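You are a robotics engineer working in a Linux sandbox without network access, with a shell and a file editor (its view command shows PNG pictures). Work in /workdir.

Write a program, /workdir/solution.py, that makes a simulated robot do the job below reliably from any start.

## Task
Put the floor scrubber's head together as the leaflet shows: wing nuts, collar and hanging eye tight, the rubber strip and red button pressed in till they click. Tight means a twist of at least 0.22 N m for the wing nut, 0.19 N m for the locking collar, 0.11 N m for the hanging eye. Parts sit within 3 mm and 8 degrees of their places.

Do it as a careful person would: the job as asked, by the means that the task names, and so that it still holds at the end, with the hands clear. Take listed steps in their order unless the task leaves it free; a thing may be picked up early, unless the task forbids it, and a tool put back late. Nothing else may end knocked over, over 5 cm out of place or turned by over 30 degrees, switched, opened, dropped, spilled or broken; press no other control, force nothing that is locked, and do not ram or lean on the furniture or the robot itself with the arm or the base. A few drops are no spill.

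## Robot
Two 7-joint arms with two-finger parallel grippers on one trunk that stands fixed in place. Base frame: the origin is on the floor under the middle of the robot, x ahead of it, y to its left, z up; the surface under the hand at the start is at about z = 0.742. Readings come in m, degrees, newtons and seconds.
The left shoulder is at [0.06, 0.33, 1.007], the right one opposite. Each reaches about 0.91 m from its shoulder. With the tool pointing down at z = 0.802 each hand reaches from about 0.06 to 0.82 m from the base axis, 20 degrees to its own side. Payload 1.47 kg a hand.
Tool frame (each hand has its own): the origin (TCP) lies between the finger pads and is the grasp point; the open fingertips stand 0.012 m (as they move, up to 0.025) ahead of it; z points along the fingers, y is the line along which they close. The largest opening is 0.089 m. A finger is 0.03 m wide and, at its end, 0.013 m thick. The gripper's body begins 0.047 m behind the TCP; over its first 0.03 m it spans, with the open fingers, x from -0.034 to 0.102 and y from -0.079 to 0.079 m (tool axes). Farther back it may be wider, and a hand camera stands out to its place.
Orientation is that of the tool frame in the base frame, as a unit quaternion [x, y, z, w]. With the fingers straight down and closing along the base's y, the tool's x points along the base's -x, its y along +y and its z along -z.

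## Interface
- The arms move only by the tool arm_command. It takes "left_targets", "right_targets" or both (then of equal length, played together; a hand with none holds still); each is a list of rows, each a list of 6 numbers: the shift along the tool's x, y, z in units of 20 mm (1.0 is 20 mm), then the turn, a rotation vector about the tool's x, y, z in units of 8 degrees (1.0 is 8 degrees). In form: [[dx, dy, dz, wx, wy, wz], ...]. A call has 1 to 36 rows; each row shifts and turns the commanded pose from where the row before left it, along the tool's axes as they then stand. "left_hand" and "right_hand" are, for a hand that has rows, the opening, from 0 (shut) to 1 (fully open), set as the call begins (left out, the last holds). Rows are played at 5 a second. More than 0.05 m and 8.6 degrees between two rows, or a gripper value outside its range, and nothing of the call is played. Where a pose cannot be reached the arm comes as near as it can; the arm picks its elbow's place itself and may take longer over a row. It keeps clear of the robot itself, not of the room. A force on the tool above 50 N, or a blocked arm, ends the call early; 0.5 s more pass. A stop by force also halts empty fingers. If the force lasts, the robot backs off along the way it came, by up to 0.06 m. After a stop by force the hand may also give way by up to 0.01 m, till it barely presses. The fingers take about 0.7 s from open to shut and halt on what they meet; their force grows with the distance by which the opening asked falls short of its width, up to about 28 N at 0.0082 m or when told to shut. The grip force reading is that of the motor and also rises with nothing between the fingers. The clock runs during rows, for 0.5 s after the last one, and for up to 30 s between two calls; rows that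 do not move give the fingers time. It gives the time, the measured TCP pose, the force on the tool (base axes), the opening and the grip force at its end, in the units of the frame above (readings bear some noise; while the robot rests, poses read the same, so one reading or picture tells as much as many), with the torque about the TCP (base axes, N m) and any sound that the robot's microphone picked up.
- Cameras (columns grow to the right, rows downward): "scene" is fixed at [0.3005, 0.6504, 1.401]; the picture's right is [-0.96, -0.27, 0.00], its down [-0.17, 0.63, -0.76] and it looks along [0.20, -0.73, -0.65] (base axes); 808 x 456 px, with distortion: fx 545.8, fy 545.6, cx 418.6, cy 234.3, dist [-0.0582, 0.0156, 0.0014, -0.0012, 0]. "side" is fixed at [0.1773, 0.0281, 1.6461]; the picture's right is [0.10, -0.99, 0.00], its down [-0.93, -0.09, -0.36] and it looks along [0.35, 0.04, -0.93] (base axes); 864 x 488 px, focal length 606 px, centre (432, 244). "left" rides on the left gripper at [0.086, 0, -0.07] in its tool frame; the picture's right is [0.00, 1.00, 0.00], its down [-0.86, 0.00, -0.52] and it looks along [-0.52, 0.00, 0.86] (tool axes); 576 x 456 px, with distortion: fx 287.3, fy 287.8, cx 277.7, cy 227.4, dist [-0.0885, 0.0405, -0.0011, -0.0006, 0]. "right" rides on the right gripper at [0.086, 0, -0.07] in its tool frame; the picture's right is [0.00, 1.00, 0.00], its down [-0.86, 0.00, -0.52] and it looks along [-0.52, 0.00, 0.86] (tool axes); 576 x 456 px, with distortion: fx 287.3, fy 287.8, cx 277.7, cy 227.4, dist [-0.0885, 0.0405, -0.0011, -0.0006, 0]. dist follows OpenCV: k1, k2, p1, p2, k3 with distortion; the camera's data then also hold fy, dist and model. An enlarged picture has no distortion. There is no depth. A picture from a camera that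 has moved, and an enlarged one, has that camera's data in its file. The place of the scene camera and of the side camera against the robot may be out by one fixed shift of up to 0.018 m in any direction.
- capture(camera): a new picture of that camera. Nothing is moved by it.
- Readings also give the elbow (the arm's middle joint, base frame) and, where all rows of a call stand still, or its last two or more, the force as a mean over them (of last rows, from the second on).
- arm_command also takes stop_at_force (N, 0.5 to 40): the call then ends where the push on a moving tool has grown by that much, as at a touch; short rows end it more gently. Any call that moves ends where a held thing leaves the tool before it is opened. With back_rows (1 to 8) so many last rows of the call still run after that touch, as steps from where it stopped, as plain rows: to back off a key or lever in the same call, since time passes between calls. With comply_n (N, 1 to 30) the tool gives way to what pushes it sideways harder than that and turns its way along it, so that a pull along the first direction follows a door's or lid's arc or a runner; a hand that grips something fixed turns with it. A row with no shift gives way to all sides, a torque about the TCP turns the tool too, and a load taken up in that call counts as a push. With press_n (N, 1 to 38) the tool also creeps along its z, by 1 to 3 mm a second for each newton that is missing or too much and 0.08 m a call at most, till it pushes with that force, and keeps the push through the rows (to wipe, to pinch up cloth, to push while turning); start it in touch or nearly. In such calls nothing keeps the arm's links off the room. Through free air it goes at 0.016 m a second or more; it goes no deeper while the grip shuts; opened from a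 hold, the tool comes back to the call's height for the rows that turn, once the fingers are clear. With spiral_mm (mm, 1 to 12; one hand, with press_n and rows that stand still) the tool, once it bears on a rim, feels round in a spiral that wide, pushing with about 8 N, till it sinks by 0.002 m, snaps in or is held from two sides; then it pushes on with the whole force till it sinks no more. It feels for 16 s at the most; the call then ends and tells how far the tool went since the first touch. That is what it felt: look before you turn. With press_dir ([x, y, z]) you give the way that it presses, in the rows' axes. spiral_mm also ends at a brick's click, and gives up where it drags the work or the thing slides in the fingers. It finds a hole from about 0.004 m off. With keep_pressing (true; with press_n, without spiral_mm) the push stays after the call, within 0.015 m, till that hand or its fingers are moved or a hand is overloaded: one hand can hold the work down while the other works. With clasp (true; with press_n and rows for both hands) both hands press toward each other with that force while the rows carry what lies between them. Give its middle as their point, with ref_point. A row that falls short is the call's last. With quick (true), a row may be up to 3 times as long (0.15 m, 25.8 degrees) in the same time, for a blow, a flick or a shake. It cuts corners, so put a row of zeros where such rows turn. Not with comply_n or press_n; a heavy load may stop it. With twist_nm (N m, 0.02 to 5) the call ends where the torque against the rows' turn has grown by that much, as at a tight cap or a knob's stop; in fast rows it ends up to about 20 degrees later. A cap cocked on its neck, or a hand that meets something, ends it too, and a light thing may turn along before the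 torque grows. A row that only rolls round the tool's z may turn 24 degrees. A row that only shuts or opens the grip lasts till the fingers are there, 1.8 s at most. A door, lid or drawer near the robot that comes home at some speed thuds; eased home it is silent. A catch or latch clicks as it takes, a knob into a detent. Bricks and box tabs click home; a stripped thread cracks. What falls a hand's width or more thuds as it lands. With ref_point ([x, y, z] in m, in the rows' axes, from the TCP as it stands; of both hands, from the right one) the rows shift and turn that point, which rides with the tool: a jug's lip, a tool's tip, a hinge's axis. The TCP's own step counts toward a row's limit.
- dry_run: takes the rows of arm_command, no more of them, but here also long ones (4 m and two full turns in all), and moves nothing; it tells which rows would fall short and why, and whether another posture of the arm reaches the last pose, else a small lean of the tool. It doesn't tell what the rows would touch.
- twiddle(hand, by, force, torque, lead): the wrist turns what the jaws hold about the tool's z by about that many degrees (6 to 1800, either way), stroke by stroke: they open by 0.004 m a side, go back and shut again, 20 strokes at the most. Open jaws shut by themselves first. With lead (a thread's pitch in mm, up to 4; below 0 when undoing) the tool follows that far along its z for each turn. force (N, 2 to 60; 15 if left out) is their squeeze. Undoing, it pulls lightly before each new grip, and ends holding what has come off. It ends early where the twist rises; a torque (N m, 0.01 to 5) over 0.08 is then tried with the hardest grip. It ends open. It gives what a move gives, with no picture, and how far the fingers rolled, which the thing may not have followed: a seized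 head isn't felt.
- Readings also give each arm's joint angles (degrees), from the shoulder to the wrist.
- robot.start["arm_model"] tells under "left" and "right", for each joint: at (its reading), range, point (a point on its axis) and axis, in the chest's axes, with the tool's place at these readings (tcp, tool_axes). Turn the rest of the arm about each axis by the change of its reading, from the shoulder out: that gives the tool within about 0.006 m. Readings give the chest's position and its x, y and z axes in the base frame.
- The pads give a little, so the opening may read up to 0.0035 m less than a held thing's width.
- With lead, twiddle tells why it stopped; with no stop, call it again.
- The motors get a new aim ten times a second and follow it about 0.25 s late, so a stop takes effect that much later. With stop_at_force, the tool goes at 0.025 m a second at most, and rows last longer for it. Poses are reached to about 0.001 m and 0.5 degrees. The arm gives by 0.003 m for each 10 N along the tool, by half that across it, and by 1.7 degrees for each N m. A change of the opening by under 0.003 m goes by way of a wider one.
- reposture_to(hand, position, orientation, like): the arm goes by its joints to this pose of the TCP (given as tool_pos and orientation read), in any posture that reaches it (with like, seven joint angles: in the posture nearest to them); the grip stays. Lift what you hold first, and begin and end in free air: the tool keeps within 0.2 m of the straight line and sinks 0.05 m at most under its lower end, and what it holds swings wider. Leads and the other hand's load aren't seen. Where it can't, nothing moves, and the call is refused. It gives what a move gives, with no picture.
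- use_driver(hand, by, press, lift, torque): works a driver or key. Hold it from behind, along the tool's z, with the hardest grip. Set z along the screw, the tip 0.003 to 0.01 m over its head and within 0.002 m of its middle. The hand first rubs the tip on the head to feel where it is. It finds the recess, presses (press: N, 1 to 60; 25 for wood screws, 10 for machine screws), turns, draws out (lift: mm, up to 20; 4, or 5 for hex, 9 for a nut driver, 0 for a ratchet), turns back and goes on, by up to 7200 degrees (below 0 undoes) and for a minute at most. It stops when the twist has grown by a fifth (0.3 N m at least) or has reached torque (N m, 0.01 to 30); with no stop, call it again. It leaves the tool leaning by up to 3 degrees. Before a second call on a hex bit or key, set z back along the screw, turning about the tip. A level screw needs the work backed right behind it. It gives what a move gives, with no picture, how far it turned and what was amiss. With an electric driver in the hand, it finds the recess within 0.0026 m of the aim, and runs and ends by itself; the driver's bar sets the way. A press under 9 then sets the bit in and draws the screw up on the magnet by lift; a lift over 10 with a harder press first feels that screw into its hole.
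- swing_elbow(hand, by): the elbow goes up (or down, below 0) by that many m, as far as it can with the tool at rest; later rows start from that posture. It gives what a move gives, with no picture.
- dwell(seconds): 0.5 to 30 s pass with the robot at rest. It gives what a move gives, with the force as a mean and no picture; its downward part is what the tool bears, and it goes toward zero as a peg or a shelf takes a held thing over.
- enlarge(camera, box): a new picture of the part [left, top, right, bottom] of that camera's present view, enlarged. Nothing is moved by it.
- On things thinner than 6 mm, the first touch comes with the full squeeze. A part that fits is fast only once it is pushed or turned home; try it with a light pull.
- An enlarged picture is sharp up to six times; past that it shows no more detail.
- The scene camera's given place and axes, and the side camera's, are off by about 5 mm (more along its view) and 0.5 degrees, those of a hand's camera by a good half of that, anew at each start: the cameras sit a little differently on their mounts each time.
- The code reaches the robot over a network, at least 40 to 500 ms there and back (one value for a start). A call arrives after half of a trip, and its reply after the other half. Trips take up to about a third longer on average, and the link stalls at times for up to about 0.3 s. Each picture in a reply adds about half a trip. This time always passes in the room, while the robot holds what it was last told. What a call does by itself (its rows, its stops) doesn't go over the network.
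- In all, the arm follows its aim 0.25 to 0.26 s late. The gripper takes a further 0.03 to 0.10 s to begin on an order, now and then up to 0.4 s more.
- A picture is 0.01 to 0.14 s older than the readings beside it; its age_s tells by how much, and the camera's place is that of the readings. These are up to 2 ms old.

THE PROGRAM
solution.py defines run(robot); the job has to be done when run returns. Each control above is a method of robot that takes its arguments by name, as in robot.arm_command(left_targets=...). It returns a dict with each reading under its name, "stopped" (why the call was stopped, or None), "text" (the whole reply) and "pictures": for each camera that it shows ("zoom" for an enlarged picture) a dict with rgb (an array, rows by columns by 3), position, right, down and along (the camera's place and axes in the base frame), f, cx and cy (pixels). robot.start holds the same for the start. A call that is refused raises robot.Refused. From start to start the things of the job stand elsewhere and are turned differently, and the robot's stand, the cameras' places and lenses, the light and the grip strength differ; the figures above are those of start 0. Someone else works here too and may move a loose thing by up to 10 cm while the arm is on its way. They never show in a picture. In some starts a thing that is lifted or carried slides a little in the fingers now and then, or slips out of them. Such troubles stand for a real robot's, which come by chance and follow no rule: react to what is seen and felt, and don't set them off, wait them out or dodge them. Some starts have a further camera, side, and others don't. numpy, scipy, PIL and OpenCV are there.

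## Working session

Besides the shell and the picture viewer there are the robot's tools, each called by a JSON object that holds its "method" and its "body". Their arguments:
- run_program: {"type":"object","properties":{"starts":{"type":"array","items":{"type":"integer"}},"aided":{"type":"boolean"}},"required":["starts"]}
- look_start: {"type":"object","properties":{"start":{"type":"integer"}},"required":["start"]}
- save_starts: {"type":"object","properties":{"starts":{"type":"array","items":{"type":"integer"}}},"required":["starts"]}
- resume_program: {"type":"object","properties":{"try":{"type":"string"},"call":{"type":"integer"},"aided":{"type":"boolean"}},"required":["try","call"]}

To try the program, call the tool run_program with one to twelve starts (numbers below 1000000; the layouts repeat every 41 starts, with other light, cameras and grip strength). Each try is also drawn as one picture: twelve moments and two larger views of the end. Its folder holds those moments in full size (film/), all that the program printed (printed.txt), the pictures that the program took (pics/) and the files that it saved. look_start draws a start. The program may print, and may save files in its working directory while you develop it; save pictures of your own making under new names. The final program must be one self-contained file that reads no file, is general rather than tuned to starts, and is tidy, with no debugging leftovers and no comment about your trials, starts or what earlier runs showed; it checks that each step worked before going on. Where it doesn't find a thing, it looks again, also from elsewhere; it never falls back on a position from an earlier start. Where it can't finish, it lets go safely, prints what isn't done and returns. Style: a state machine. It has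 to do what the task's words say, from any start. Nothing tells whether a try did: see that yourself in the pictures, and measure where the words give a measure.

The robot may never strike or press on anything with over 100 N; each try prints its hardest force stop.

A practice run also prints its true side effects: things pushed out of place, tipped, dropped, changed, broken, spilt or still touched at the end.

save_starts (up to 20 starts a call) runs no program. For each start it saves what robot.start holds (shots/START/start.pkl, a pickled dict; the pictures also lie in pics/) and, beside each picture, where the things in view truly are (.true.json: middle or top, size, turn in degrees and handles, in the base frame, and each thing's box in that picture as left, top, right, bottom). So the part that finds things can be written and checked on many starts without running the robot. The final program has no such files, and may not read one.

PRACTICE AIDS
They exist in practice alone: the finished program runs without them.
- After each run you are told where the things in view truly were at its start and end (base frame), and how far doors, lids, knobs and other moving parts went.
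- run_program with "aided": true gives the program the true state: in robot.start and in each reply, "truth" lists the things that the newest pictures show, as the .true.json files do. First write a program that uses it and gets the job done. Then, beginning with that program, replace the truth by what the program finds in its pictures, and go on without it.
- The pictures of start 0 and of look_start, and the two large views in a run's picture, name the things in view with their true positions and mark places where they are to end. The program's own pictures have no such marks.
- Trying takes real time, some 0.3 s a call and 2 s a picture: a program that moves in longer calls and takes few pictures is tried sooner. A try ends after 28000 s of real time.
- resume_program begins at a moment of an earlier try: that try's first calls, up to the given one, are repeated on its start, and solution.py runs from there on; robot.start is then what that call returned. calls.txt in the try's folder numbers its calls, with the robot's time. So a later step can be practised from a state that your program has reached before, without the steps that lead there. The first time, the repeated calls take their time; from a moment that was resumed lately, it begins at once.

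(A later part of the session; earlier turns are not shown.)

```bash
cd /workdir && cat src/p40_arm.py src/p50_parts.py
```

```text
# ---------------------------------------------------------------- arms

FULL_OPENING, LOOKING_OPENING = 0.089, 0.05
DOWNWARD = np.diag([-1.0, 1.0, -1.0])
STILL = [0.0] * 6
WRIST_BACK, WRIST_ASIDE, UPPER_ARM, FOREARM, ARM_LENGTH = 0.247, 0.076, 0.298, 0.351, 0.638
FOREARM_CRANK = np.radians(12.75)
SPIN_LIMIT, LEAN_LIMIT = 148, 58
HIGH_UP = 1.04
# The covariance with which the tool comes to rest about its commanded pose.
SCATTER = np.diag(np.repeat([0.45 * MM, np.radians(0.25)], 3) ** 2)
FAR_OFF = 1.3 * MM

Load = namedtuple('Load', 'shape pose width')


class Setback(Exception):
    """Something did not go as planned; `lost` tells that things may no longer be where they were seen."""

    def __init__(self, reason, lost=False):
        super().__init__(reason)
        self.lost = lost


def rows_between(start, goal, step, twist=8.0):
    """Rows of arm_command that lead straight from one frame to another."""
    distance, degrees = start.gap(goal)
    count = max(1, int(np.ceil(max(distance / step, degrees / twist) - 1e-6)))
    spin = Rotation.from_matrix(start.R.T @ goal.R).as_rotvec(degrees=True) / count / 8
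    return [np.r_[start.towards(goal, i / count).R.T @ (goal.p - start.p) / count / 0.02, spin].tolist()
            for i in range(count)]


class Arm:
    """One arm with its gripper and hand camera.

    Its `spin` is the tool's turn about its own axis, 0 with the camera on the side away from the shoulder.
    The last joint cannot pass a spin of 180 degrees. Rows start from the commanded pose, which no reading gives
    exactly: `aim` is the estimate of it and `doubt` that estimate's covariance.
    """

    def __init__(self, robot, side, readings):
        self.robot, self.side, self.readings = robot, side, readings
        self.sign = 1 if side == 'left' else -1
        chest = Pose(readings['chest position'], np.transpose(readings['chest axes']))
        self.shoulder = chest(readings['arm_model'][side]['point'][0])
        self.aim, self.doubt = self.pose, SCATTER
        self.lens = readings['pictures'][side]
        axes = np.transpose([self.lens['right'], self.lens['down'], self.lens['along']])
        self.parking = self.frame(np.array([0.56, self.sign * 0.52, HIGH_UP]), 0)
        self.mount = self.pose.inv @ Pose(self.lens['position'], Rotation.from_matrix(axes).as_matrix())
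        self.wood = np.array([0.14, 0.19])
        self.load, self.unreached = None, []
        self.clicked = self.squeezing = False

    def read(self, name):
        return np.array(self.readings[f'{self.side}_{name}'], float)

    @property
    def pose(self):
        return Pose(self.read('tool_pos'), Rotation.from_quat(self.read('orientation')).as_matrix())

    @property
    def width(self):
        return float(self.read('gripper_width'))

    @property
    def drift(self):
        """How far the upper arm has twisted out of its best posture, in degrees."""
        return abs(self.read('joint angles')[2])

    # ---- what the arm can reach

    def outward(self, point):
        return unit((point - self.shoulder) * [1, 1, 0])

    def leaning(self, point, degrees):
        """The tool's axis when it leans outward, which lengthens the reach."""
        return unit(self.outward(point) * np.tan(np.radians(degrees)) - Z)

    def frame(self, point, spin, axis=-Z):
        return Pose(point, swing(-Z, axis) @ turn(Z, heading(point - self.shoulder) + spin + 180) @ DOWNWARD)

    def spin(self, tool):
        return wrap(heading(swing(tool.axis, -Z) @ tool.R[:, 0]) - heading(tool.p - self.shoulder))

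    def wrist(self, tool):
        """The way from the shoulder to the wrist."""
        return tool.p - WRIST_BACK * tool.axis - WRIST_ASIDE * swing(-Z, tool.axis) @ self.outward(tool.p) - self.shoulder

    def forearm(self, tool, swivel):
        """The frame of the forearm's end when the elbow has swung outward by so many degrees."""
        ahead = upright = swing(-Z, tool.axis) @ self.outward(tool.p)
        for _ in range(3):
            wrist = tool.p - WRIST_BACK * tool.axis - WRIST_ASIDE * ahead
            length, way = np.linalg.norm(wrist - self.shoulder), unit(wrist - self.shoulder)
            up = turn(way, -self.sign * swivel) @ unit(Z - way[2] * way)
            bend = np.arccos(min((length ** 2 + FOREARM ** 2 - UPPER_ARM ** 2) / (2 * length * FOREARM), 1)) + FOREARM_CRANK
            along = way * np.cos(bend) - up * np.sin(bend)
            ahead = unit(along - (along @ tool.axis) * tool.axis + 0.15 * upright)
        hinge = np.cross(ahead, tool.axis)
        along = unit(along - (along @ hinge) * hinge)
        return Pose(wrist, np.transpose([np.cross(hinge, along), hinge, along]))

    def reaching(self, tool, dots):
        """Where these points of the hand are at a frame; if that leans far, with all the room that the forearm may take."""
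        swivels = (0, 25, 50) if -tool.axis[2] < np.cos(np.radians(22)) else ()
        return np.vstack([tool(dots), *(self.forearm(tool, swivel)(FOREARM_DOTS * [1, self.sign, 1]) for swivel in swivels)])

    def strain(self, tool, lift=0.0, slack=0.0):
        """How awkward the frame is for the arm, also when lifted; infinite if it is out of reach."""
        if -tool.axis[2] < np.cos(np.radians(LEAN_LIMIT + slack * 1500)):
            return np.inf
        wrist, spin = self.wrist(tool), abs(self.spin(tool))
        stretch = max(np.linalg.norm(wrist), np.linalg.norm(wrist + lift * Z))
        if stretch > ARM_LENGTH + slack or spin > SPIN_LIMIT + slack * 1500:
            return np.inf
        misses = sum(np.all(np.less(tool.gap(frame), (0.05, 25))) for frame in self.unreached)
        return 3 * (1 + tool.axis[2]) + max(0, spin - 100) / 25 + max(0, stretch - 0.6) * 60 + 5 * misses

    def drawn_in(self, tool):
        """The frame, shifted towards the shoulder until the arm is long enough for it."""
        while np.linalg.norm(self.wrist(tool)) > ARM_LENGTH:
            tool = tool.shifted(-0.005 * self.outward(tool.p))
        return tool

    def leant_out(self, tool):
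        """The frame, leaning outward until the arm is long enough for it, as far as that helps."""
        for _ in range(12):
            if np.linalg.norm(self.wrist(tool)) > ARM_LENGTH:
                tool = tool.turned(swing(-Z, self.leaning(tool.p, 1.5)))
        return self.drawn_in(tool)

    def route(self, *goals):
        """Frames that lead through the goals without winding the last joint up."""
        start, frames = self.aim, []
        joint = self.sign * self.read('joint angles')[6]
        first = joint + wrap(self.spin(start) - joint)
        for goal in goals:
            last = self.spin(goal)
            count = int(max(abs(last - first), angle(start.axis, goal.axis)) // 45) + 1
            frames += [self.frame(start.p + (goal.p - start.p) * s, first + (last - first) * s,
                                  unit(start.axis + (goal.axis - start.axis) * s))
                       for s in np.arange(1, count) / count] + [goal]
            start, first = goal, last
        return frames

    def can_follow(self, *goals):
        frames = self.route(*goals)
        rows = [row for a, b in zip((self.aim, *frames), frames) for row in rows_between(a, b, 1.0, 90)]
        return 'fall short' not in self.robot.dry_run(**{f'{self.side}_targets': rows})['text']

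    # ---- moving

    def call(self, control, **arguments):
        reply = getattr(self.robot, control)(**arguments)
        self.readings.update(reply)
        sounds = ''.join(line for line in reply['text'].split('\n') if 'heard' in line)
        self.clicked |= 'snap' in sounds or 'click' in sounds
        return reply

    def play(self, rows, opening=None, **options):
        """Plays rows, in as many calls as it takes; gives the reason why they were stopped, or None."""
        if opening is not None:
            options[f'{self.side}_hand'] = float(np.clip(opening / FULL_OPENING, 0, 1))
            self.squeezing = opening == 0
        for first in range(0, len(rows), 36):
            some = rows[first:first + 36]
            reply = self.call('arm_command', **{f'{self.side}_targets': some}, **options)
            if reply['stopped'] or 'out of reach' in reply['text']:
                self.aim, self.doubt = self.pose, SCATTER
                return reply['stopped']
            self.track(some)
        return None

    def track(self, rows):
        """Carries the aim along the rows, and corrects it by the reading if the hand has come to rest freely."""
        start, lever = self.aim, np.eye(6)
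        for row in rows:
            self.aim = self.aim @ Pose().nudged(np.multiply(row, np.repeat([0.02, np.radians(8)], 3)))
        lever[:3, 3:] = np.cross(self.aim.p - start.p, np.eye(3))
        self.doubt = lever @ self.doubt @ lever.T + 0.2 * SCATTER
        bound = self.squeezing and not self.load and self.width > 1.5 * MM
        if rows[-1] is STILL and len(rows) > 1 and not bound and np.linalg.norm(self.read('ft_force')) < 3:
            miss = self.aim.step_to(self.pose)
            self.doubt = self.doubt + np.outer(miss, miss) * (np.linalg.norm(miss[:3]) > FAR_OFF)
            gain = self.doubt @ np.linalg.inv(self.doubt + SCATTER)
            self.aim, self.doubt = self.aim.nudged(gain @ miss), self.doubt - gain @ self.doubt

    def move(self, *goals, step=0.035, twist=8.0, rest=1, opening=None, **options):
        """Goes straight through the given frames of the tool, by at most `step` m and `twist` degrees a row."""
        rows = [row for a, b in zip((self.aim, *goals), goals) for row in rows_between(a, b, step, twist)]
        return self.play(rows + [STILL] * rest, opening, **options)

    def go(self, *goals, **options):
        """Moves through free air."""
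        allowed = 5 * MM + 0.015 * self.aim.gap(goals[-1])[0]
        for way in (goals, goals[-1:]):
            stopped = self.move(*way, **options)
            self.mind_load()
            if stopped:
                raise Setback(f'the {self.side} hand was {stopped}', lost=True)
            distance, degrees = self.pose.gap(goals[-1])
            if distance < allowed and degrees < 4:
                return
            if distance > 0.03:
                break
        self.unreached.append(goals[-1])
        raise Setback(f'the {self.side} hand fell short')

    def straighten(self, tool):
        """Goes by the joints to a frame high up, with the elbow over the line from the shoulder to the hand."""
        like = [-self.sign * heading(tool.p - self.shoulder), 10, 0, 100, 0, 70, self.sign * self.spin(tool)]
        try:
            self.call('reposture_to', hand=self.side, position=tool.p.tolist(),
                      orientation=Rotation.from_matrix(tool.R).as_quat().tolist(), like=np.round(like, 1).tolist())
        except self.robot.Refused:
            self.call('swing_elbow', hand=self.side, by=0.2)
        self.aim, self.doubt = self.pose, SCATTER

    def feel(self, goal, force, step=1 * MM):
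        """Goes slowly until it touches something; tells whether it did."""
        stopped = self.move(goal, step=step, stop_at_force=force)
        if not stopped and self.pose.gap(goal)[0] > FAR_OFF:
            stopped = self.move(goal, step=step, stop_at_force=force)
        self.mind_load()
        return bool(stopped)

    def mind_load(self):
        if self.load and self.width < 1.5 * MM:
            self.load = None
            raise Setback('the part slipped out of the fingers', lost=True)
        if self.load and abs(self.width - self.load.width) > 4 * MM:
            self.load = self.load._replace(width=self.width)
            raise Setback('the part turned between the fingers', lost=True)

    def grip(self, opening):
        self.play([STILL], opening)
        return self.width

    def roll(self, degrees, pitch, rate, **options):
        """Rolls about the tool's axis, advancing by `pitch` for each full turn."""
        count = max(1, int(np.ceil(abs(degrees) / rate)))
        row = [0, 0, pitch * degrees / 360 / count / 0.02, 0, 0, degrees / count / 8]
        return self.play([row] * count + [STILL], **options)

    def turn_back(self, lift, goal, opening):
        """Opens, rises to one frame, rolls half a turn back and comes down to the other."""
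        rows = (rows_between(self.aim, lift, 0.01) + [STILL] + [[0, 0, 0, 0, 0, -22.5 / 8]] * 8
                + rows_between(lift.spun(-180), goal, 0.01) + [STILL])
        if self.play(rows, opening) or self.pose.gap(goal)[0] > 4 * MM:
            raise Setback('the hand could not turn back')

    def twist(self, readings):
        """The mean torque with which the work resists a clockwise turn."""
        moments = [self.read('moment')]
        for _ in range(readings - 1):
            self.play([STILL])
            moments.append(self.read('moment'))
        return float(np.mean(moments, axis=0)[2])

    def dots(self, opening=None):
        """Points all over the hand and its load, in the tool's frame."""
        hand = hand_dots(round(self.width if opening is None or self.load else opening, 3))
        return np.r_[hand, self.load.pose(self.load.shape.dots)] if self.load else hand

    # ---- looking

    def enlarge(self, ray, share):
        """That share of the hand camera's picture, around a direction given as x / z and y / z."""
        size = np.array(self.lens['rgb'].shape[1::-1])
        half = size / 2 * np.clip(share, 1 / 6, 1)
        bend = 1 + self.lens['dist'][0] * min(ray @ ray, 2) + self.lens['dist'][1] * min(ray @ ray, 2) ** 2
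        middle = np.clip(ray * bend * self.lens['f'] + [self.lens['cx'], self.lens['cy']], half, size - half)
        box = np.r_[middle - half, middle + half].round(2).tolist()
        return self.call('enlarge', camera=self.side, box=box)['pictures']['zoom']

    def view(self, picture):
        view = View(picture, self.pose, self.mount, self.wood)
        view.blind = [(FINGER, view.tool @ finger) for finger in fingers(self.width)]
        return view

    def look(self, point, size):
        """An enlarged view that shows `size` m around a point."""
        q = (self.pose @ self.mount).inv(point)
        depth = max(q[2], 0.03)
        return self.view(self.enlarge(q[:2] / depth, size * self.lens['f'] / depth / len(self.lens['rgb'])))

    def look_over(self, shape, pose, margin):
        """As many enlarged views along a shape as show all of it well."""
        count = int(shape.radius / 0.05) + 1
        return [self.look(pose(shape.centre + shape.radius * ((2 * k + 1) / count - 1) * X), 2 * shape.radius / count + margin)
                for k in range(count)]

    def scan(self, points, zoom):
        """One view of all the points, pieced together from enlarged pictures and evened out in brightness."""
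        q = (self.pose @ self.mount).inv(points)
        rays = q[:, :2] / np.maximum(q[:, 2:], 0.03)
        rays = rays[np.all((rays > [-0.98, -0.8]) & (rays < [1.04, 0.35]), axis=1)]
        tile = 0.97 * np.array(self.lens['rgb'].shape[1::-1]) / self.lens['f'] / zoom
        counts = np.maximum(np.round(np.ptp(rays, axis=0) / tile + 0.3), 1)
        low = np.maximum((rays.min(0) + rays.max(0) - counts * tile) / 2, [-1.0, -0.82])
        places = np.floor((rays - low) / tile)
        f = zoom * self.lens['f']
        whole = np.zeros((*np.round(counts * tile * f).astype(int)[::-1], 3), np.float32)
        for place in np.unique(places[np.all((places >= 0) & (places < counts), axis=1)], axis=0):
            part = self.enlarge(low + (place + 0.5) * tile, 1 / zoom)
            k = f / part['f']
            onto = np.c_[k * np.eye(2), -k * (np.array([part['cx'], part['cy']]) - 0.5) - low * f - 0.5]
            piece, cover = (cv2.warpAffine(image.astype(np.float32), onto, whole.shape[1::-1])
                            for image in (part['rgb'], np.ones(part['rgb'].shape[:2])))
            shared = (cover > 0.999) & whole.any(2)
            gain = whole[shared].sum(0) / piece[shared].sum(0) if shared.sum() > 300 else 1
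            whole[cover > 0.999] = piece[cover > 0.999] * gain
        return self.view({'rgb': whole.clip(0, 255).astype(np.uint8), 'f': f, 'cx': -low[0] * f, 'cy': -low[1] * f})


# ---------------------------------------------------------------- the leaflet's parts (mm)

# A way of pinching a part: the point between the pads, the tool's axes, the width there,
# how far behind the fingertips and towards the camera the point best lies, how poor a choice it is,
# and how far from the pads' middle the point may lie.
Pinch = namedtuple('Pinch', 'point axes width depth across cost reach', defaults=(0, 0, 12.5))
# A thread's pitch, the twist that is aimed at (N m), and how the part is turned: the fingertips' height on it,
# its width there, and the opening with which the fingers can turn back around it.
Thread = namedtuple('Thread', 'pitch twist tips width opening')

ANY_TURN, HALF_TURNS = range(0, 360, 15), (0, 180)
ACROSS, ALONG, END_TO_END = DOWNWARD, turn(Z, 90) @ DOWNWARD, turn(X, 90)


class Grasp:
    """The tool's frame on a part, leaning about the line along which the fingers close (above 0, camera up)."""

    def __init__(self, pinch, lean, across, depth):
        self.point, self.width = np.array(pinch.point) * MM, pinch.width * MM
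        self.opening = self.width + 7 * MM
        R = pinch.axes @ turn(Y, lean)
        self.tool = Pose(self.point - R @ [across * MM, 0, fingertip(self.width) - depth * MM], R)
        self.cost = (pinch.cost + max(lean / 10, -lean / 7) + ((across - pinch.across) / 6) ** 2
                     + 4 * (1 - depth / pinch.depth))

    def closes_freely(self, shape):
        """Whether the pads meet nothing of the shape before they are shut to this width."""
        q = self.tool.inv(shape.points)
        between = q[(np.abs(q[:, 0]) < 16.5 * MM) & (q[:, 2] < fingertip(self.width) + 1 * MM)]
        return np.abs(between[:, 1]).max(initial=0) < self.width / 2 + 0.7 * MM


def grasps(pinches, leans=(0, 8, 16, 24, 33, 42, 50, 57)):
    """All grasps that the pinches allow, best first."""
    return sorted((Grasp(pinch, lean, across, depth) for pinch in pinches for lean in {*leans, *np.negative(leans)}
                   for across in (0, 5, -5, 9, -9, 12.5, -12.5) if abs(across) <= pinch.reach
                   for depth in {pinch.depth, min(pinch.depth, 5), 2.5}),
                  key=lambda grasp: grasp.cost)


def grasps_from_above(part):
    """Grasps with the fingers pointing about straight down, by those pinches that close level as the part lies."""
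    down, pinches = -part.lying.R[2], {}
    for pinch, yaw, side in itertools.product(part.pinches, part.alike, (1, -1)):
        point, closing = turn(Z, yaw) @ pinch.point, side * turn(Z, yaw) @ pinch.axes[:, 1]
        if abs(closing @ down) < 0.25:
            along = unit(down - (down @ closing) * closing)
            axes = np.transpose([np.cross(closing, along), closing, along])
            pinches[tuple(np.r_[point, closing].round(2))] = pinch._replace(point=point, axes=axes, depth=5, across=0)
    return [grasp for grasp in grasps(pinches.values(), (0, 16, 33)) if grasp.closes_freely(part.shape)]


class Part:
    """A part with its place on the block, and how far it has got.

    `heights` are those of its foot over the block's top: where it meets its seat, where it is safely in,
    where it comes to rest, and where it is home. `lying` is its pose while it is loose, and `seated`
    its pose on the block once it is in. It is `engaged` once turning or pressing has begun, and `fast` when that is over.
    `spares` are pinches that only serve to move it to a better place.
    """

    def __init__(self, kind, place, heights, pinches, alike=ANY_TURN, seatings=ANY_TURN, spares=(), base=None,
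                 thread=None, pressed_at=()):
        self.kind, self.shape, self.name = kind, kind.shape, kind.name
        self.place, self.base = Pose(np.r_[place, 0] * MM), base
        self.entry, self.enough, self.rest, self.home = np.array(heights) * MM
        self.alike, self.seatings = alike, seatings
        self.thread, self.pressed_at = thread, [np.array(point) * MM for point in pressed_at]
        self.grasps, self.pinches = grasps(pinches), [*pinches, *spares]
        self.lying = self.seated = None
        self.engaged = self.clicked = self.fast = self.done = False

    @property
    def sunken(self):
        """Whether it lies so low between the boards that leaning fingers cannot get hold of it."""
        foot, middle = self.lying(self.shape.corners)[:, 2].min(), self.lying(self.shape.centre)[2]
        return foot < BOARD_LEVEL - 2 * MM and middle < BOARD_LEVEL + 3 * MM

    @property
    def seat(self):
        """The frame under its axis on the block's top, in the block's frame."""
        if self.base:
            return Pose(self.base.seated.p * [1, 1, 0], turn(Z, heading(self.base.seated.R[:, 0])))
        return self.place


def leaflet():
    """The parts in the order of the leaflet."""
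    plate = Part(PLATE_KIND, (0, -7), (20.1, 6, 0, 0),
                 [Pinch((0, 0, 32), turn(Z, yaw) @ ACROSS, 31, 12) for yaw in range(0, 180, 30)], HALF_TURNS, HALF_TURNS)
    nuts = [Part(NUT_KIND, stud, (20.1, 16.5, 12, 5),
                 [Pinch((0, 0, 14), ALONG, 33.8, 8), Pinch((0, 0, 17.5), ALONG, 33.4, 3, cost=6),
                  Pinch((0, 0, 15.5), ACROSS, 2.8, 4.5, 5, 4), Pinch((0, 0, 17), ACROSS, 2.8, 3.5, 5, 6)], HALF_TURNS,
                 spares=[Pinch((0, 0, 9.75), END_TO_END, 20.4, 5, cost=6, reach=0),
                         Pinch((-4.7, 0, 9.3), turn(Y, 38.2) @ ALONG, 29.6, 5, cost=8)],
                 thread=Thread(1.0, 0.33, 5, 11.8, 40))
            for stud in STUDS]
    collet = Part(COLLET_KIND, (0, -7), (44, 39, 35.5, 32), [Pinch((0, 0, 12), ACROSS, 30.4, 3)],
                  spares=[Pinch((0, 0, 10.35), END_TO_END, 20.7, 5, cost=3)], base=plate)
    collar = Part(COLLAR_KIND, (0, -7), (53, 47, 44, 35),
                  [Pinch((0, 0, 11), ACROSS, 39.5, 7), Pinch((0, 0, 17), ACROSS, 39.5, 4, cost=3)],
                  spares=[Pinch((0, 0, 11), END_TO_END, 22, 5)], base=plate, thread=Thread(3.0, 0.275, 6, 39.5, 48))
    eye = Part(EYE_KIND, EYE_HOLE, (0, -3.3, -5, -9),
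               [Pinch(EYE_RING, ALONG, 25.5, 6.5), Pinch(EYE_RING, ACROSS, 4.6, 6.5, 9, 6)], HALF_TURNS,
               spares=[Pinch((0, 0, 3.5), ALONG, 4.2, 5, cost=-2)]
               + [Pinch(EYE_RING, turn(Y, aside) @ ALONG, 25.5, 5, cost=abs(aside) / 20) for aside in (-45, -22, 22, 45)],
               thread=Thread(1.5, 0.16, 17, 4.6, 34))
    button = Part(BUTTON_KIND, BUTTON_HOLE, (0, -5.3, -7.3, -8),
                  [Pinch((0, 0, 13), ACROSS, 17.8, 3.5), Pinch((0, 0, 15.3), ACROSS, 17.8, 2.5, cost=6)],
                  spares=[Pinch((0, 0, 9), END_TO_END, 18, 5, cost=3)], pressed_at=[(0, 0, 18)])
    strip = Part(STRIP_KIND, (0, SLOT_Y), (0, -3, -10, -10),
                 [Pinch((-x, 0, z), turn(Z, yaw) @ ACROSS, 6, 4.5, cost=abs(x - 36) / 4 + (z - 20.5) / 2 + yaw / 90)
                  for x in (36, 43) for z in (20.5, 23.5) for yaw in (0, 180)], HALF_TURNS, HALF_TURNS,
                 pressed_at=[(36, 0, 32), (-36, 0, 32)])
    return [plate, *nuts, collet, collar, eye, button, strip]


# The strip goes in tipped by these angles; its leading corner is that far down when its foot meets the slot's rim.
STRIP_PITCH, STRIP_ROLL, STRIP_TOUCH = 6, 10, -1.0


def strip_by_corner(side, along, aside, height, pitch, roll):
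    """The strip over its slot, tipped so that one corner leads; that corner's place is given from its own end place."""
    corner = np.array([-100, side * 2.9, 0])
    return (Pose((corner + [along, side * aside, height]) * MM, turn(Y, -pitch) @ turn(X, -side * roll))
            @ Pose(-corner * MM))


# ---------------------------------------------------------------- where things are

class Room:
    """The boxes that a hand has to keep clear of."""

    def __init__(self, boxes):
        self.axes = np.float32(np.hstack([frame.R for frame, _, _ in boxes]))
        self.origins = np.float32(np.concatenate([frame.p @ frame.R for frame, _, _ in boxes]))
        self.rounding = np.float32([rounding for _, _, rounding in boxes])[:, None]
        self.cores = np.float32([half - [rounding, rounding, 0] for _, half, rounding in boxes])[..., None]

    def gaps(self, points):
        """The distance of the nearest point from each box."""
        q = np.abs(self.axes.T @ np.float32(points).T - self.origins[:, None]).reshape(len(self.cores), 3, -1)
        q = np.maximum(q - self.cores, 0) ** 2
        return np.sqrt((np.maximum(np.sqrt(q[:, 0] + q[:, 1]) - self.rounding, 0) ** 2 + q[:, 2]).min(1))

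    def crowding(self, points):
        """A cost for passing close by things; infinite for a touch."""
        gaps = self.gaps(points)
        return np.inf if gaps.min() < 0.4 * MM else float(6 * (np.maximum(1 - gaps / (7 * MM), 0) ** 2).sum())


class World:
    """What has been seen of the board, the block and the parts."""

    def __init__(self, arms):
        self.arms, self.parts = arms, leaflet()
        self.board = self.block = None

    def seat(self, part):
        return self.block @ part.seat

    def assembly(self, without=None):
        """The parts on the block, as (shape, pose) pairs."""
        return [(part.shape, self.block @ part.seated) for part in self.parts if part.seated and part is not without]

    def loose(self, without=None):
        return [(part.shape, part.lying) for part in self.parts if part.lying and part is not without]

    def solids(self, without=None):
        """All that can hide something."""
        held = [(arm.load.shape, arm.pose @ arm.load.pose) for arm in self.arms if arm.load]
        return [(BLOCK, self.block)] + self.assembly(without) + self.loose(without) + held

    def assembly_boxes(self, without=None):
        return [piece for shape, pose in self.assembly(without) for piece in moved(shape.boxes, pose)]

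    def boxes(self, without=None, block=True):
        """The ground first, then all that stands on it; the block with its parts may be left out."""
        boxes = moved(GROUND, self.board, -1.5 * MM) + moved(HOLDERS, self.board, 1 * MM)
        boxes += moved(LEAFLETS + OTHER_JOBS, self.board, 4 * MM)
        boxes += [piece for shape, pose in self.loose(without) for piece in moved(shape.boxes, pose, 1.2 * MM)]
        return boxes + moved(BLOCK.boxes, self.block) + self.assembly_boxes(without) if block else boxes

    def room(self, arm, without=None):
        """The room for one arm, with the other hand in it."""
        other = self.arms[arm is self.arms[0]]
        return Room(self.boxes(without) + moved(hand_boxes(other.width), other.pose, 3 * MM))
```

```bash
cd /workdir && cat src/p55_sight.py src/p60_plan.py
```

```text
# ---------------------------------------------------------------- telling where things are from the views

def best(found):
    return max(found, key=lambda pair: pair[0])


def best_fit(kind, starts, views, leeway, others=()):
    """Of the fits from these first guesses the one that the views bear out best, as (merit, pose).

    A poor fit may have caught on an edge beside the right one, and is tried again from a little way off.
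    """
    def rated(start, spreads):
        pose = fit(kind.shape, start, views, leeway, spreads, others)
        return merit(kind, pose, views, others), pose

    quality, pose = best(rated(start, COARSE + FINE) for start in starts)
    sideways = [Pose(y * MM * Y).spun(yaw) for y in (-2, 0, 2) for yaw in (-1, 0, 1)]
    for steps in ([Pose(x * MM * X) for x in np.arange(-9, 9.1, 1.5) if x], sideways):
        if quality < 0.5:
            retried = best(rated(pose @ step, FINE[1:]) for step in steps)
            quality, pose = retried if retried[0] > quality + 0.05 else (quality, pose)
    return quality, pose


def levelled(pose, level):
    return Pose([*pose.p[:2], level], turn(Z, heading(pose.R[:, 0])))


def find_level(kind, guess, views, reach, degrees, others=(), spot=(0, 0, 0)):
    """A thing that stays level and is within some reach and turn of a guess, as (merit, pose).

    The fit may tip and sink a little. It is then set level again so that a spot on it stays on its line of sight.
    """
    middle = guess(kind.shape.centre)
    starts = search(kind, kind.around(guess, degrees), views, middle - reach, middle + reach, others, 2)
    quality, pose = best_fit(kind, [guess] + starts, views, LEVEL, others)
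    level, sight = levelled(pose, guess.p[2]), pose(spot) - views[0].camera.p
    miss = pose(spot) - level(spot)
    return quality, level.shifted(miss - sight * miss[2] / sight[2])


def find_mount(block, pairs):
    """The block and the camera's frame on the hand, from pairs of views from different sides, as (merit, block, frame).

    The block is fitted to each pair by itself first, and once more from the joint result if that leaves a pair out.
    """
    views, rough = sum(pairs, []), [find_level(GAUGE_KIND, block, pair, 0.016, 4)[1] for pair in pairs]
    block, starts = rough[-1], [[pose.shifted(further * MM * unit(pose.p - pair[0].camera.p)) for further in range(-8, 9, 4)]
                                for pose, pair in zip(rough, pairs)]
    for _ in range(2):
        guesses = [best_fit(GAUGE_KIND, some, pair, ASKEW)[1] for some, pair in zip(starts, pairs)]
        block, mount = calibrate(GAUGE, block, [guess for guess in guesses for _ in range(2)], views)
        quality = min(agreement(GAUGE, block, pair) for pair in pairs)
        if quality > 0.35:
            break
        starts = [[block @ Pose(3 * MM * step) for step in (0 * X, X, -X, Y, -Y)]] * len(pairs)
    return quality, block, mount


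def settle(kind, start, views, others):
    """A loose part, fitted in all ways and then laid exactly as it can rest, if it is that nearly; as (merit, pose)."""
    shape = kind.shape
    pose = fit(shape, start, views, UPRIGHT, (1.5, 1.0), others)
    pose = fit(shape, pose, views, FREE, (1.5,) + FINE, others)
    tilt = angle(pose.axis, Z)
    up = min((turn(X, side * way)[2] for way, _ in kind.ways for side in (1, -1)), key=lambda v: angle(v, pose.R[2]))
    if kind.round and 20 < tilt < 160:
        up = unit(pose.R[2] * [1, 1, 0])
        way = np.radians(min((way for way, _ in kind.ways), key=lambda way: abs(way - tilt)))
        up = up * np.sin(way) + Z * np.cos(way)
    found = [pose]
    if angle(up, pose.R[2]) < 9:
        rested = pose.turned(swing(pose.R @ up, Z), pose(shape.centre))
        found.insert(0, fit(shape, rested, views, UPRIGHT, FINE[1:], others))
    merits = [merit(kind, pose, views, others) for pose in found]
    k = int(merits[-1] > 1.08 * merits[0])
    return merits[k], found[k]


def tipped_over(kind, pose, views, others, trust=1.0):
    """The best fit from a pose tipped to all sides, as (merit, pose)."""
    starts = [pose.turned(turn(pose.R @ turn(Z, yaw)[0], 18), pose(kind.shape.centre)) for yaw in range(0, 360, 60)]
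    quality, pose = best(settle(kind, start, views, others) for start in starts)
    return trust * quality, pose


def find_part(kind, guess, views, others):
    """A loose part at or near a guess, however it lies, as (merit, pose)."""
    middle, foot = guess(kind.shape.centre), guess(kind.shape.corners)[:, 2].min()
    levels = [foot] if foot > BOARD_LEVEL + 0.02 else [TABLE_LEVEL, BOARD_LEVEL]
    stances = [stance for level in levels for stance in kind.stances(level)]
    starts = [guess] + search(kind, stances, views, middle - 0.02, middle + 0.02, others, 4)
    quality, pose = best(settle(kind, start, views, others) for start in starts)
    if kind is EYE_KIND and angle(pose.axis, Z) > 45:
        turned = [pose.turned(turn(Z, yaw), pose(EYE_RING * MM)) for yaw in range(10, 360, 10)]
        turned.sort(key=lambda start: -agreement(EYE, start, views, others, 1 * MM) * colouring(kind, start, views, others))
        quality, pose = best([(quality, pose)] + [settle(kind, start, views, others) for start in turned[:3]])
    if kind is STRIP_KIND and angle(pose.axis, Z) < 2 and abs(pose.p[2] - BOARD_LEVEL) < 3 * MM:
        return quality, fit(STRIP, levelled(pose, BOARD_LEVEL), views, (1, 1, 0, 0, 0, 0.5), FINE[1:], others)
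    return (quality, pose) if quality > 0.55 else best([(quality, pose), tipped_over(kind, pose, views, others)])


def candidates(world, kind, views, on_block):
    """Where parts of a kind may lie, on the bench or also on the block, as (merit, pose) pairs."""
    others = [(BLOCK, world.block)] + world.assembly()
    if kind is STRIP_KIND:
        in_clips = find_level(kind, world.board @ CLIPS, views, 0.012, 2, others)
        if in_clips[0] > 0.12:
            return [in_clips]
    starts = search(kind, kind.stances(BOARD_LEVEL), views, world.board((-0.12, -0.36, 0)),
                    world.board((0.105, 0.385, 0)), others, 14)
    starts += [part.lying for part in world.parts if part.kind is kind and part.lying]
    if on_block:
        corners = world.block(BLOCK.corners)
        starts += search(kind, kind.stances(BLOCK_LEVEL + 2 * MM), views, corners.min(0), corners.max(0), (), 6)
    found = []
    for start in starts:
        showing = [view for view in views if view.sees(start(kind.shape.skin), others).mean() > 0.3]
        if showing:
            found.append(settle(kind, start, showing, others))
    return found


def doubts(doubted, kind, pose):
    """How often a thing of this kind was sought in vain at that pose."""
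    return sum(k is kind and np.linalg.norm(pose(kind.shape.centre) - place) < 0.018 for k, place in doubted)


def sort_out(world, views, doubted, dropped=None):
    """Gives each part that is still loose its likeliest place; two things cannot be in the same place."""
    wanted = [part for part in world.parts if not part.seated]
    found = []
    for kind in dict.fromkeys(part.kind for part in wanted):
        for quality, pose in candidates(world, kind, views, kind is dropped):
            if quality > 0.1:
                found.append((quality * 0.6 ** doubts(doubted, kind, pose), kind, pose))
    for part in wanted:
        part.lying = None
    for _, kind, pose in sorted(found, key=lambda item: -item[0]):
        vacant = [part for part in wanted if part.kind is kind and not part.lying]
        taken = Room(world.boxes()[len(GROUND):])
        if vacant and np.mean([taken.gaps([point]).min() == 0 for point in pose(kind.shape.skin)]) < 0.3:
            vacant[0].lying = pose
    nuts = [part for part in wanted if part.kind is NUT_KIND and part.lying]
    for part, pose in zip(nuts, sorted((part.lying for part in nuts), key=lambda pose: world.block.inv(pose.p)[0])):
        part.lying = pose


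def find_in_hand(kind, pose, pinched, views, others):
    """A held part at or near a pose, as (merit, pose); `pinched` is the tool's frame moved to the point between the pads.

    The part may have slid along the pads (x, z), swung towards one of them (about x), pitched between them (about y)
    or spun (about z); it is less likely to have risen than sunk.
    The camera looks along the strip, and so cannot tell how low that hangs.
    """
    shape = kind.shape
    spin = {PLATE: 8, NUT: 5}.get(shape, 1.5)
    across, _, along = pose.axis @ pinched.R
    frame = pinched @ Pose(R=turn(Y, np.degrees(np.arctan2(across, along))))

    def rated(step, leeway, spreads=FINE):
        start = frame @ Pose().nudged(np.r_[np.multiply(step[:3], MM), np.radians(step[3:])]) @ frame.inv @ pose
        found = fit(shape, start, views, leeway, spreads, others, frame)
        rise = (frame.p - found(pose.inv(frame.p))) @ pinched.axis
        return agreement(shape, found, views, others) - 0.012 * max(rise / MM, 0), found

    if shape is STRIP:
        return rated(STILL, (1, 0.3, 0, 0.5, 0, spin))
    snug = rated(STILL, (0.3, 0.3, 0.3, 2, 3, spin))
    shifted = [rated((0, 0, 0, swung, 0, 0), (0.5, 0.3, 0.5, 3, 4, spin)) for swung in (-14, -9, -4.5, 4.5, 9, 14)]
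    if best([snug] + shifted)[0] < 0.5 or np.linalg.norm(snug[1](pose.inv(frame.p)) - frame.p) > 0.7 * MM:
        steps = [(x, 0, z, 0, 0, 0) for x in (-3, 0, 3) for z in (-7, -3, 0, 3)]
        steps += [(0, 0, 0, 0, y, 0) for y in (-24, -12, -5, 5, 12, 24)]
        steps += [(0, 0, z, 0, 0, spun * spin) for spun in np.linspace(-3, 3, 16) for z in (0, 6) if spin > 2]
        shifted += [rated(step, (1.5, 0.4, 2, 2, 8, spin), (2.0,) + FINE[:-1]) for step in steps]
    if best([snug] + shifted)[0] < 0.35:
        steps = [(0, 0, z, x, y, 0) for z in (-6, 0, 6) for x in (-12, 0, 12) for y in (-15, 0, 15)]
        shifted += [rated(step, (3, 1, 3, 8, 8, spin), (2.0,) + FINE[:-1]) for step in steps]
    return best(shifted) if best(shifted)[0] > max(snug[0] + 0.025, 0.3) else snug


def find_seated(world, part, views):
    """A part in its seat, as (merit, pose on the block)."""
    heights = np.linspace(part.home, part.enough, int((part.enough - part.home) / (4 * MM)) + 2)
    yaws = (0,) if part.kind.round or part.seatings is HALF_TURNS else range(0, 180, 20)
    guesses = [world.block @ Pose(part.seat.p + height * Z, part.seated.R).spun(yaw) for height in heights for yaw in yaws]
    others, spin = world.solids(part), 15 if len(yaws) > 1 else 1
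    rough = [fit(part.shape, guess, views, (0.3, 0.3, 3, 0, 0, spin), (2.0, 1.0), others) for guess in guesses]
    pose = max(rough, key=lambda pose: agreement(part.shape, pose, views, others, 0.4 * MM))
    pose = fit(part.shape, pose, views, (0.7, 0.7, 2, 2, 2, spin), FINE, others)
    quality = merit(part.kind, pose, views, others)
    if quality < 0.4 and not part.engaged and part.shape is not STRIP:
        quality, pose = best([(quality, pose), tipped_over(part.kind, pose, views, others, 0.8)])
    return quality, world.block.inv @ pose


# ---------------------------------------------------------------- choosing how to do things

HOVER, BACKSTROKE_LIFT = 0.035, 0.006
NUDGE, NUDGE_GAP = 0.025, 0.005

# `start` is the turn of the part about its axis under which the grasp holds, and an outward tilt of the hand.
Carry = namedtuple('Carry', 'cost arm grasp start goal')
# A part's end pose, poses through which it passes, and the side on which it leads into a seat (None if it is no seat).
Goal = namedtuple('Goal', 'pose passes side')
Screwing = namedtuple('Screwing', 'cost worker holder hold opening axis last_spin')


def lifted(tool, height):
    """The tool raised along its pads, so that the fingers slide off what lies between them."""
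    closing = tool.R[:, 1]
    return tool.shifted(height * unit(Z - closing[2] * closing))


def easiest(arm, room, grasp, choices):
    """Of (cost, label, frames of the tool) the one with the least strain and crowding, as (cost, label)."""
    costs = [cost + max(arm.strain(tool, HOVER) + 8 * abs(tool.R[2, 1]) for tool in tools) for cost, _, tools in choices]
    least, dots = (np.inf, None), hand_dots(round(grasp.width, 3), round(grasp.opening, 3))
    for k in np.argsort(costs):
        _, label, tools = choices[k]
        if costs[k] >= least[0] - 0.2:
            break
        cost = costs[k] + max(room.crowding(arm.reaching(tool, dots)) for tool in tools)
        least = min(least, (cost, label), key=lambda option: option[0])
    return least


def seat_goals(part):
    """The ways in which the part can go into its seat, in the block's frame."""
    seats = [part.seat.spun(yaw) for yaw in part.seatings]
    deep = Pose((part.enough - 1 * MM) * Z)
    if part.shape is STRIP:
        return [Goal(seat, [seat @ deep, seat @ strip_by_corner(side, 4, 0, -1, STRIP_PITCH, STRIP_ROLL)], side)
                for seat in seats for side in (1, -1)]
    return [Goal(seat, [seat @ deep], 0) for seat in seats]


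def picking_frame(arm, lying, grasp, start):
    """The tool's frame for a grasp. On a part that lies a little rolled on its side, the fingers close level and lower."""
    yaw, tilt = start
    pose = lying.spun(yaw)
    tool, point = pose @ grasp.tool, pose(grasp.point)
    closing = tool.R[:, 1]
    if abs(pose.axis[2]) < 0.5 and abs(closing[2]) < 0.27:
        tool = tool.turned(swing(closing, unit(closing * [1, 1, 0])), point).shifted(-0.2 * grasp.width * abs(closing[2]) * Z)
    return tool.turned(swing(-Z, arm.leaning(point, tilt)), point) if tilt else tool


def carries(world, lying, part, choice, turns, goals, frame, placings):
    """Ways of taking a part that lies so to one of the goals in a frame, with a choice of grasps; easiest first.

    `placings` keeps what has been worked out about these goals.
    """
    room, ready = Room(world.boxes(without=part)), []
    starts = list(itertools.product(turns, (0, 4) if turns is HALF_TURNS else (0,)))
    for grasp, arm in itertools.product(choice, world.arms):
        while ready and ready[0][0] + ready[0][-1].grasp.cost < 2 * grasp.cost + 2:
            yield heapq.heappop(ready)[-1]
        if placings.get((arm, grasp), (0,))[0] == np.inf:
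            continue
        picking, start = easiest(arm, room, grasp, [(start[1] / 2, start, [picking_frame(arm, lying, grasp, start)])
                                                    for start in starts])
        if picking == np.inf:
            continue
        if (arm, grasp) not in placings:
            placings[arm, grasp] = easiest(arm, room, grasp, [(0, goal, [frame @ pose @ grasp.tool for pose in goal.passes])
                                                              for goal in goals])
        placing, goal = placings[arm, grasp]
        cost = grasp.cost + picking + placing
        if cost < np.inf:
            heapq.heappush(ready, (cost, id(grasp), arm.side, Carry(cost, arm, grasp, start, goal)))
    while ready:
        yield heapq.heappop(ready)[-1]


def carries_to_seat(world, part, lying=None, placings=None):
    return carries(world, lying or part.lying, part, part.grasps, part.alike, seat_goals(part), world.block,
                   {} if placings is None else placings)


def best_goal(world, part, way):
    """The way's goal, or a much easier one, now that the part sits in the fingers as it does."""
    arm, held = way.arm, way.arm.load.pose
    choices = [(4 * (goal is not way.goal), goal, [world.block @ pose @ held.inv for pose in goal.passes])
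               for goal in [way.goal] + seat_goals(part)]
    return easiest(arm, Room(world.boxes(without=part)), way.grasp, choices)[1] or way.goal


def free_poses(world, part, attitudes):
    """Poses in which the part, turned in one of these ways, rests on a free patch of the board."""
    room = Room(world.boxes(without=part)[len(GROUND):])
    spots = [world.board((x, y, 0)) for x in (-0.075, -0.055, -0.035, 0.0) for y in np.arange(-0.2, 0.21, 0.02)]
    freedom = [min(room.gaps([spot + 5 * MM * Z]).min() - part.shape.radius, 0.03) - 0.03 * abs(spot[1]) - 0.1 * spot[0]
               for spot in spots]
    chosen = []
    for k in np.argsort(freedom)[::-1]:
        if len(chosen) < 3 and all(np.linalg.norm(spots[k] - spot) > 0.05 for spot in chosen):
            chosen.append(spots[k])
    poses = [resting(part.shape, R, BOARD_LEVEL).shifted(spot * [1, 1, 0]) for spot in chosen for R in attitudes]
    return [pose for pose in poses if room.gaps(pose(part.shape.dots)).min() > 4 * MM]


def stopovers(world, part):
    """Poses in which the part could be set down, the most upright first."""
    now = angle(part.lying.axis, Z)
    return [pose for tilt, _ in part.kind.ways if tilt < now + 25 and (tilt or now < 45 or part.shape is not EYE)
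            for pose in free_poses(world, part, [turn(Z, yaw) @ turn(X, tilt) for yaw in
                                                 (-90, -45, -135)[:1 if part.kind.round and not tilt else 3]])]


def put_back(world, part, way, origin):
    """Where to set the held part down: where it lay, else on a free patch, as it lay or else as it hangs."""
    held = way.arm.load.pose
    poses = [(0, origin)] + [(cost, pose) for cost, R in ((5 + 20 * (part.shape is STRIP), origin.R), (30, DOWNWARD @ held.R))
                             for pose in free_poses(world, part, [turn(Z, yaw) @ R for yaw in range(0, 360, 30)])]
    choices = [(cost, pose, [lifted(pose @ held.inv, 2 * MM)]) for cost, pose in poses]
    return easiest(way.arm, Room(world.boxes(without=part)), way.grasp, choices)[1] or origin


def detours(world, part):
    """Ways of taking the part to a stopover: to those from which it can reach its seat first, then to any other."""
    from_above, onward, others = grasps_from_above(part), {}, []

    def ways_to(pose):
        drop = 4 * MM * (angle(pose.axis, Z) > 45)
        goals = [Goal(pose.spun(yaw), [pose.spun(yaw).shifted(drop * Z)], None) for yaw in part.alike]
        ways = [carry for choice, turns in ((part.grasps, part.alike), (from_above, [0]))
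                for carry in itertools.islice(carries(world, part.lying, part, choice, turns, goals, Pose(), {}), 2)]
        return sorted(ways, key=lambda carry: carry.cost)

    for pose in stopovers(world, part):
        if next(carries_to_seat(world, part, pose, onward), None):
            yield from ways_to(pose)
        else:
            others.append(pose)
    for pose in others:
        yield from ways_to(pose)


def nudges(world, part):
    """Ways of sliding a loose part inward to more room with shut fingers: (cost, arm, start, shift), easiest first."""
    boxes, hand = world.boxes(without=part), hand_dots(0.0)
    room, things, itself = Room(boxes), Room(boxes[len(GROUND):]), Room(moved(part.shape.boxes, part.lying, NUDGE_GAP))
    middle, dots = part.lying(part.shape.centre), part.lying(part.shape.corners)
    foot, options = dots[:, 2].min(), []
    for yaw, level in itertools.product(range(0, 360, 20), (TABLE_LEVEL, BOARD_LEVEL) if foot < BOARD_LEVEL + 0.02 else ()):
        way = turn(Z, yaw)[:, 0]
        before, after = (np.abs(world.board.inv(middle + share * NUDGE * way)[:2]) for share in (0, 1))
        ends = [np.maximum(dots + share * NUDGE * way, [-1, -1, level]) for share in (0.6, 1)]
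        if np.any(after > np.maximum(before + 3 * MM, [0.085, 0.2])) or room.gaps(np.concatenate(ends)).min() == 0:
            continue
        cramped = max(0.02 - things.gaps(ends[1]).min(), 0) / (3 * MM) + max(level - foot, 0) / MM + 30 * after[1]
        for arm, quarter, lean in itertools.product(world.arms, range(0, 360, 90), (0, 10)):
            start = Pose(middle, swing(-Z, arm.leaning(middle, lean)) @ turn(Z, yaw + quarter) @ DOWNWARD)
            start = start.shifted((level + 1.2 * MM - start(hand)[:, 2].min()) * Z)
            cost = cramped + arm.strain(start, HOVER) + lean / 3
            if cost < np.inf:
                start = start.shifted(-way * (part.shape.radius + 0.04))
                while itself.gaps(start(hand) + 2 * MM * way).min() > 0 and (middle - start.p) @ way > 0:
                    start = start.shifted(2 * MM * way)
                shift = (NUDGE + NUDGE_GAP) * way
                cost += max(room.crowding(start(hand) + share * shift) for share in (0, 0.5, 1))
                options.append((cost + arm.strain(start.shifted(shift), HOVER), arm, start, shift))
    return sorted((option for option in options if option[0] < np.inf), key=lambda option: option[0])


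def elbow_room(world, part):
    """A place for the block a little further from the part, and the cost of taking the part to its seat then."""
    away = -np.sign(world.block.inv(part.lying(part.shape.centre))[1]) * world.block.R[:, 1]
    trial = copy.copy(world)
    trial.block = world.block.shifted(0.02 * away)
    dots = trial.block(BLOCK.dots[BLOCK.dots[:, 2] < 0])
    if part.lying.p[2] > BOARD_LEVEL + 0.03 or Room(world.boxes(block=False)[len(GROUND):]).gaps(dots).min() < 4 * MM:
        return None, np.inf
    carry = next(carries_to_seat(trial, part), None)
    return trial.block, carry.cost if carry else np.inf


def holds(world, arm):
    """How the arm can steady the block by the end on its own side: (cost, frame on the block, opening), easiest first."""
    end = Pose().spun(0 if arm.sign * world.block.R[1, 0] > 0 else 180)
    room, options = Room(world.boxes(block=False) + world.assembly_boxes()), []
    for x, (lean, spin) in itertools.product((122, 130, 112), [(57, 0), (50, 0), (43, 0), (36, 0), (28, 0), (28, 180)]):
        ways = []
        for z, opening in itertools.product((-2, 5, 11), (0.072, 0.066)):
            hold = end @ Pose((x * MM, 0, z * MM), turn(Y, lean) @ DOWNWARD).spun(spin)
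            tool = world.block @ hold
            cost = arm.strain(tool, HOVER) + abs(x - 122) / 10 + (z + 2) / 5 + abs(lean - 43) / 10 + (opening < 0.07)
            ways.append((cost + room.crowding(arm.reaching(tool, hand_dots(opening))), hold, opening))
        options.append(min(ways, key=lambda way: way[0]))
    return sorted((option for option in options if option[0] < np.inf), key=lambda option: option[0])


def turning_frame(arm, part, foot, spin, axis):
    """The tool with its fingertips on the axis of a threaded part whose foot is at that point."""
    return arm.frame(foot + part.thread.tips * MM * Z - fingertip(part.thread.width * MM) * axis, spin, axis)


def screwings(world, part):
    """Ways of turning a part by half turns with one hand while the other steadies the block, easiest first."""
    foot, opened = world.seat(part)(part.home * Z), hand_dots(part.thread.opening * MM)
    dots = np.r_[hand_dots(part.thread.width * MM), opened - BACKSTROKE_LIFT * Z]
    room, spins, options = Room(world.boxes(without=part)), np.arange(-145, 146, 10), []
    for worker, holder in (world.arms, world.arms[::-1]):
        helps = [way for way in holds(world, holder)[:9] if np.linalg.norm(way[1].p - part.seat.p) > 0.1]
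        for lean in (0, 3, 6, 9, 12) if helps else ():
            axis = worker.leaning(foot, lean)
            tools = [turning_frame(worker, part, foot, spin, axis) for spin in spins]
            costs = [worker.strain(tool, HOVER) + room.crowding(tool(dots)) for tool in tools]
            descents = [room.crowding(tool(opened)) for tool in tools[18:]]
            for holding, hold, opening in helps:
                hand = Room(moved(hand_boxes(0.058), world.block @ hold, 5 * MM))
                beside = [cost + hand.crowding(tool(dots)) if cost < np.inf else cost for cost, tool in zip(costs, tools)]
                strokes = sliding_window_view(beside, 19).max(1) + descents
                options.append(Screwing(holding + strokes.min() + lean / 2, worker, holder, hold, opening, axis,
                                        spins[strokes.argmin()]))
    return sorted((option for option in options if option.cost < np.inf), key=lambda option: option.cost)


def pressings(world, part, point):
    """Frames in which shut fingers can press on a point of a seated part, easiest first."""
    spot, options = (world.block @ part.seated)(point), []
    room = Room(world.boxes(without=part))
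    for arm, spin, lean in itertools.product(world.arms, range(-135, 136, 15), (0, 8, 16, 24)):
        axis = arm.leaning(spot, lean)
        tool = arm.frame(spot - fingertip(0) * axis, spin, axis)
        cost = arm.strain(tool, HOVER) + lean / 4 + 3 * np.linalg.norm(spot - arm.aim.p)
        if cost < np.inf:
            options.append((cost + room.crowding(arm.reaching(tool, hand_dots(0.0)) - 2 * MM * Z), arm, tool))
    return sorted((option for option in options if option[0] < np.inf), key=lambda option: option[0])


def viewpoint(world, arms, points, without=None, seen=(), distance=0.07, spins=range(-135, 136, 15)):
    """The arm and frame from which the points show best, from another side than from the places in `seen`."""
    middle, options = points.mean(0), []
    for arm, spin, lean, further in itertools.product(arms, spins, (0, 15, 30), (0, 0.03, 0.06)):
        R = arm.frame(middle, spin, arm.leaning(middle, lean)).R
        tool = Pose(middle - R @ [0.012, 0, distance + further], R)
        sight = tool(arm.mount.p) - middle
        cost = (arm.strain(tool) + lean / 15 + further / 0.02 + max(0, angle(sight, Z) - 38) / 6
                + abs(spin - arm.spin(arm.aim)) / 120 + 3 * np.linalg.norm(tool.p - arm.aim.p)
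                + sum(max(0, 42 - angle(sight, eye - middle)) / 4 for eye in seen))
        options.append((cost, arm, tool))
    room, solids, least = Room(world.boxes()), world.solids(without), (np.inf, None, None)
    for cost, arm, tool in sorted(options, key=lambda option: option[0]):
        if cost >= least[0]:
            break
        if room.gaps(arm.reaching(tool, arm.dots(LOOKING_OPENING))).min() > 15 * MM:
            eye = tool(arm.mount.p)
            hidden = np.any([shape.hides(pose.inv(eye), pose.inv(points)) for shape, pose in solids], axis=0)
            least = min(least, (cost + 12 * hidden.mean(), arm, tool), key=lambda option: option[0])
    if least[0] == np.inf:
        raise Setback('no hand can get a close view', lost=True)
    return least[1:]


def clear_way(world, arm, goal, opening=None, without=None):
    """Frames that lead up, across and down to the goal, as low as keeps the hand clear of everything."""
    if not world.board:
        return arm.route(goal)
    room, dots = world.room(arm, without), np.r_[arm.dots(), arm.dots(opening)]
    needed = min(15 * MM, *(0.7 * room.gaps(arm.reaching(end, dots)).min() for end in (arm.aim, goal)))
    far = np.linalg.norm((goal.p - arm.aim.p)[:2]) > 0.03

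    def rise(end, level, within_reach):
        height = max(level - end.p[2], 0)
        return [within_reach(end.shifted(h * Z)) for h in np.linspace(0, height, int(height / HOVER) + 2)[1:]]

    gaps = sorted({needed, min(needed, 6 * MM), min(needed, 2.5 * MM)}, reverse=True)
    levels = np.arange(0.85 if far else 0.8, 1.15, 0.02)
    for gap, means, level in itertools.product(gaps, (arm.drawn_in, arm.leant_out), levels):
        frames = arm.route(*rise(arm.aim, level, means), *rise(goal, level, means)[::-1], goal)
        steps = (a.towards(b, share) for a, b in zip((arm.aim, *frames), frames)
                 for share in np.linspace(0, 1, len(rows_between(a, b, 0.015)) + 1)[1:])
        if all(room.gaps(arm.reaching(tool, dots)).min() >= gap for tool in steps):
            return frames
    raise Setback(f'the {arm.side} hand has no clear way', lost=True)
```

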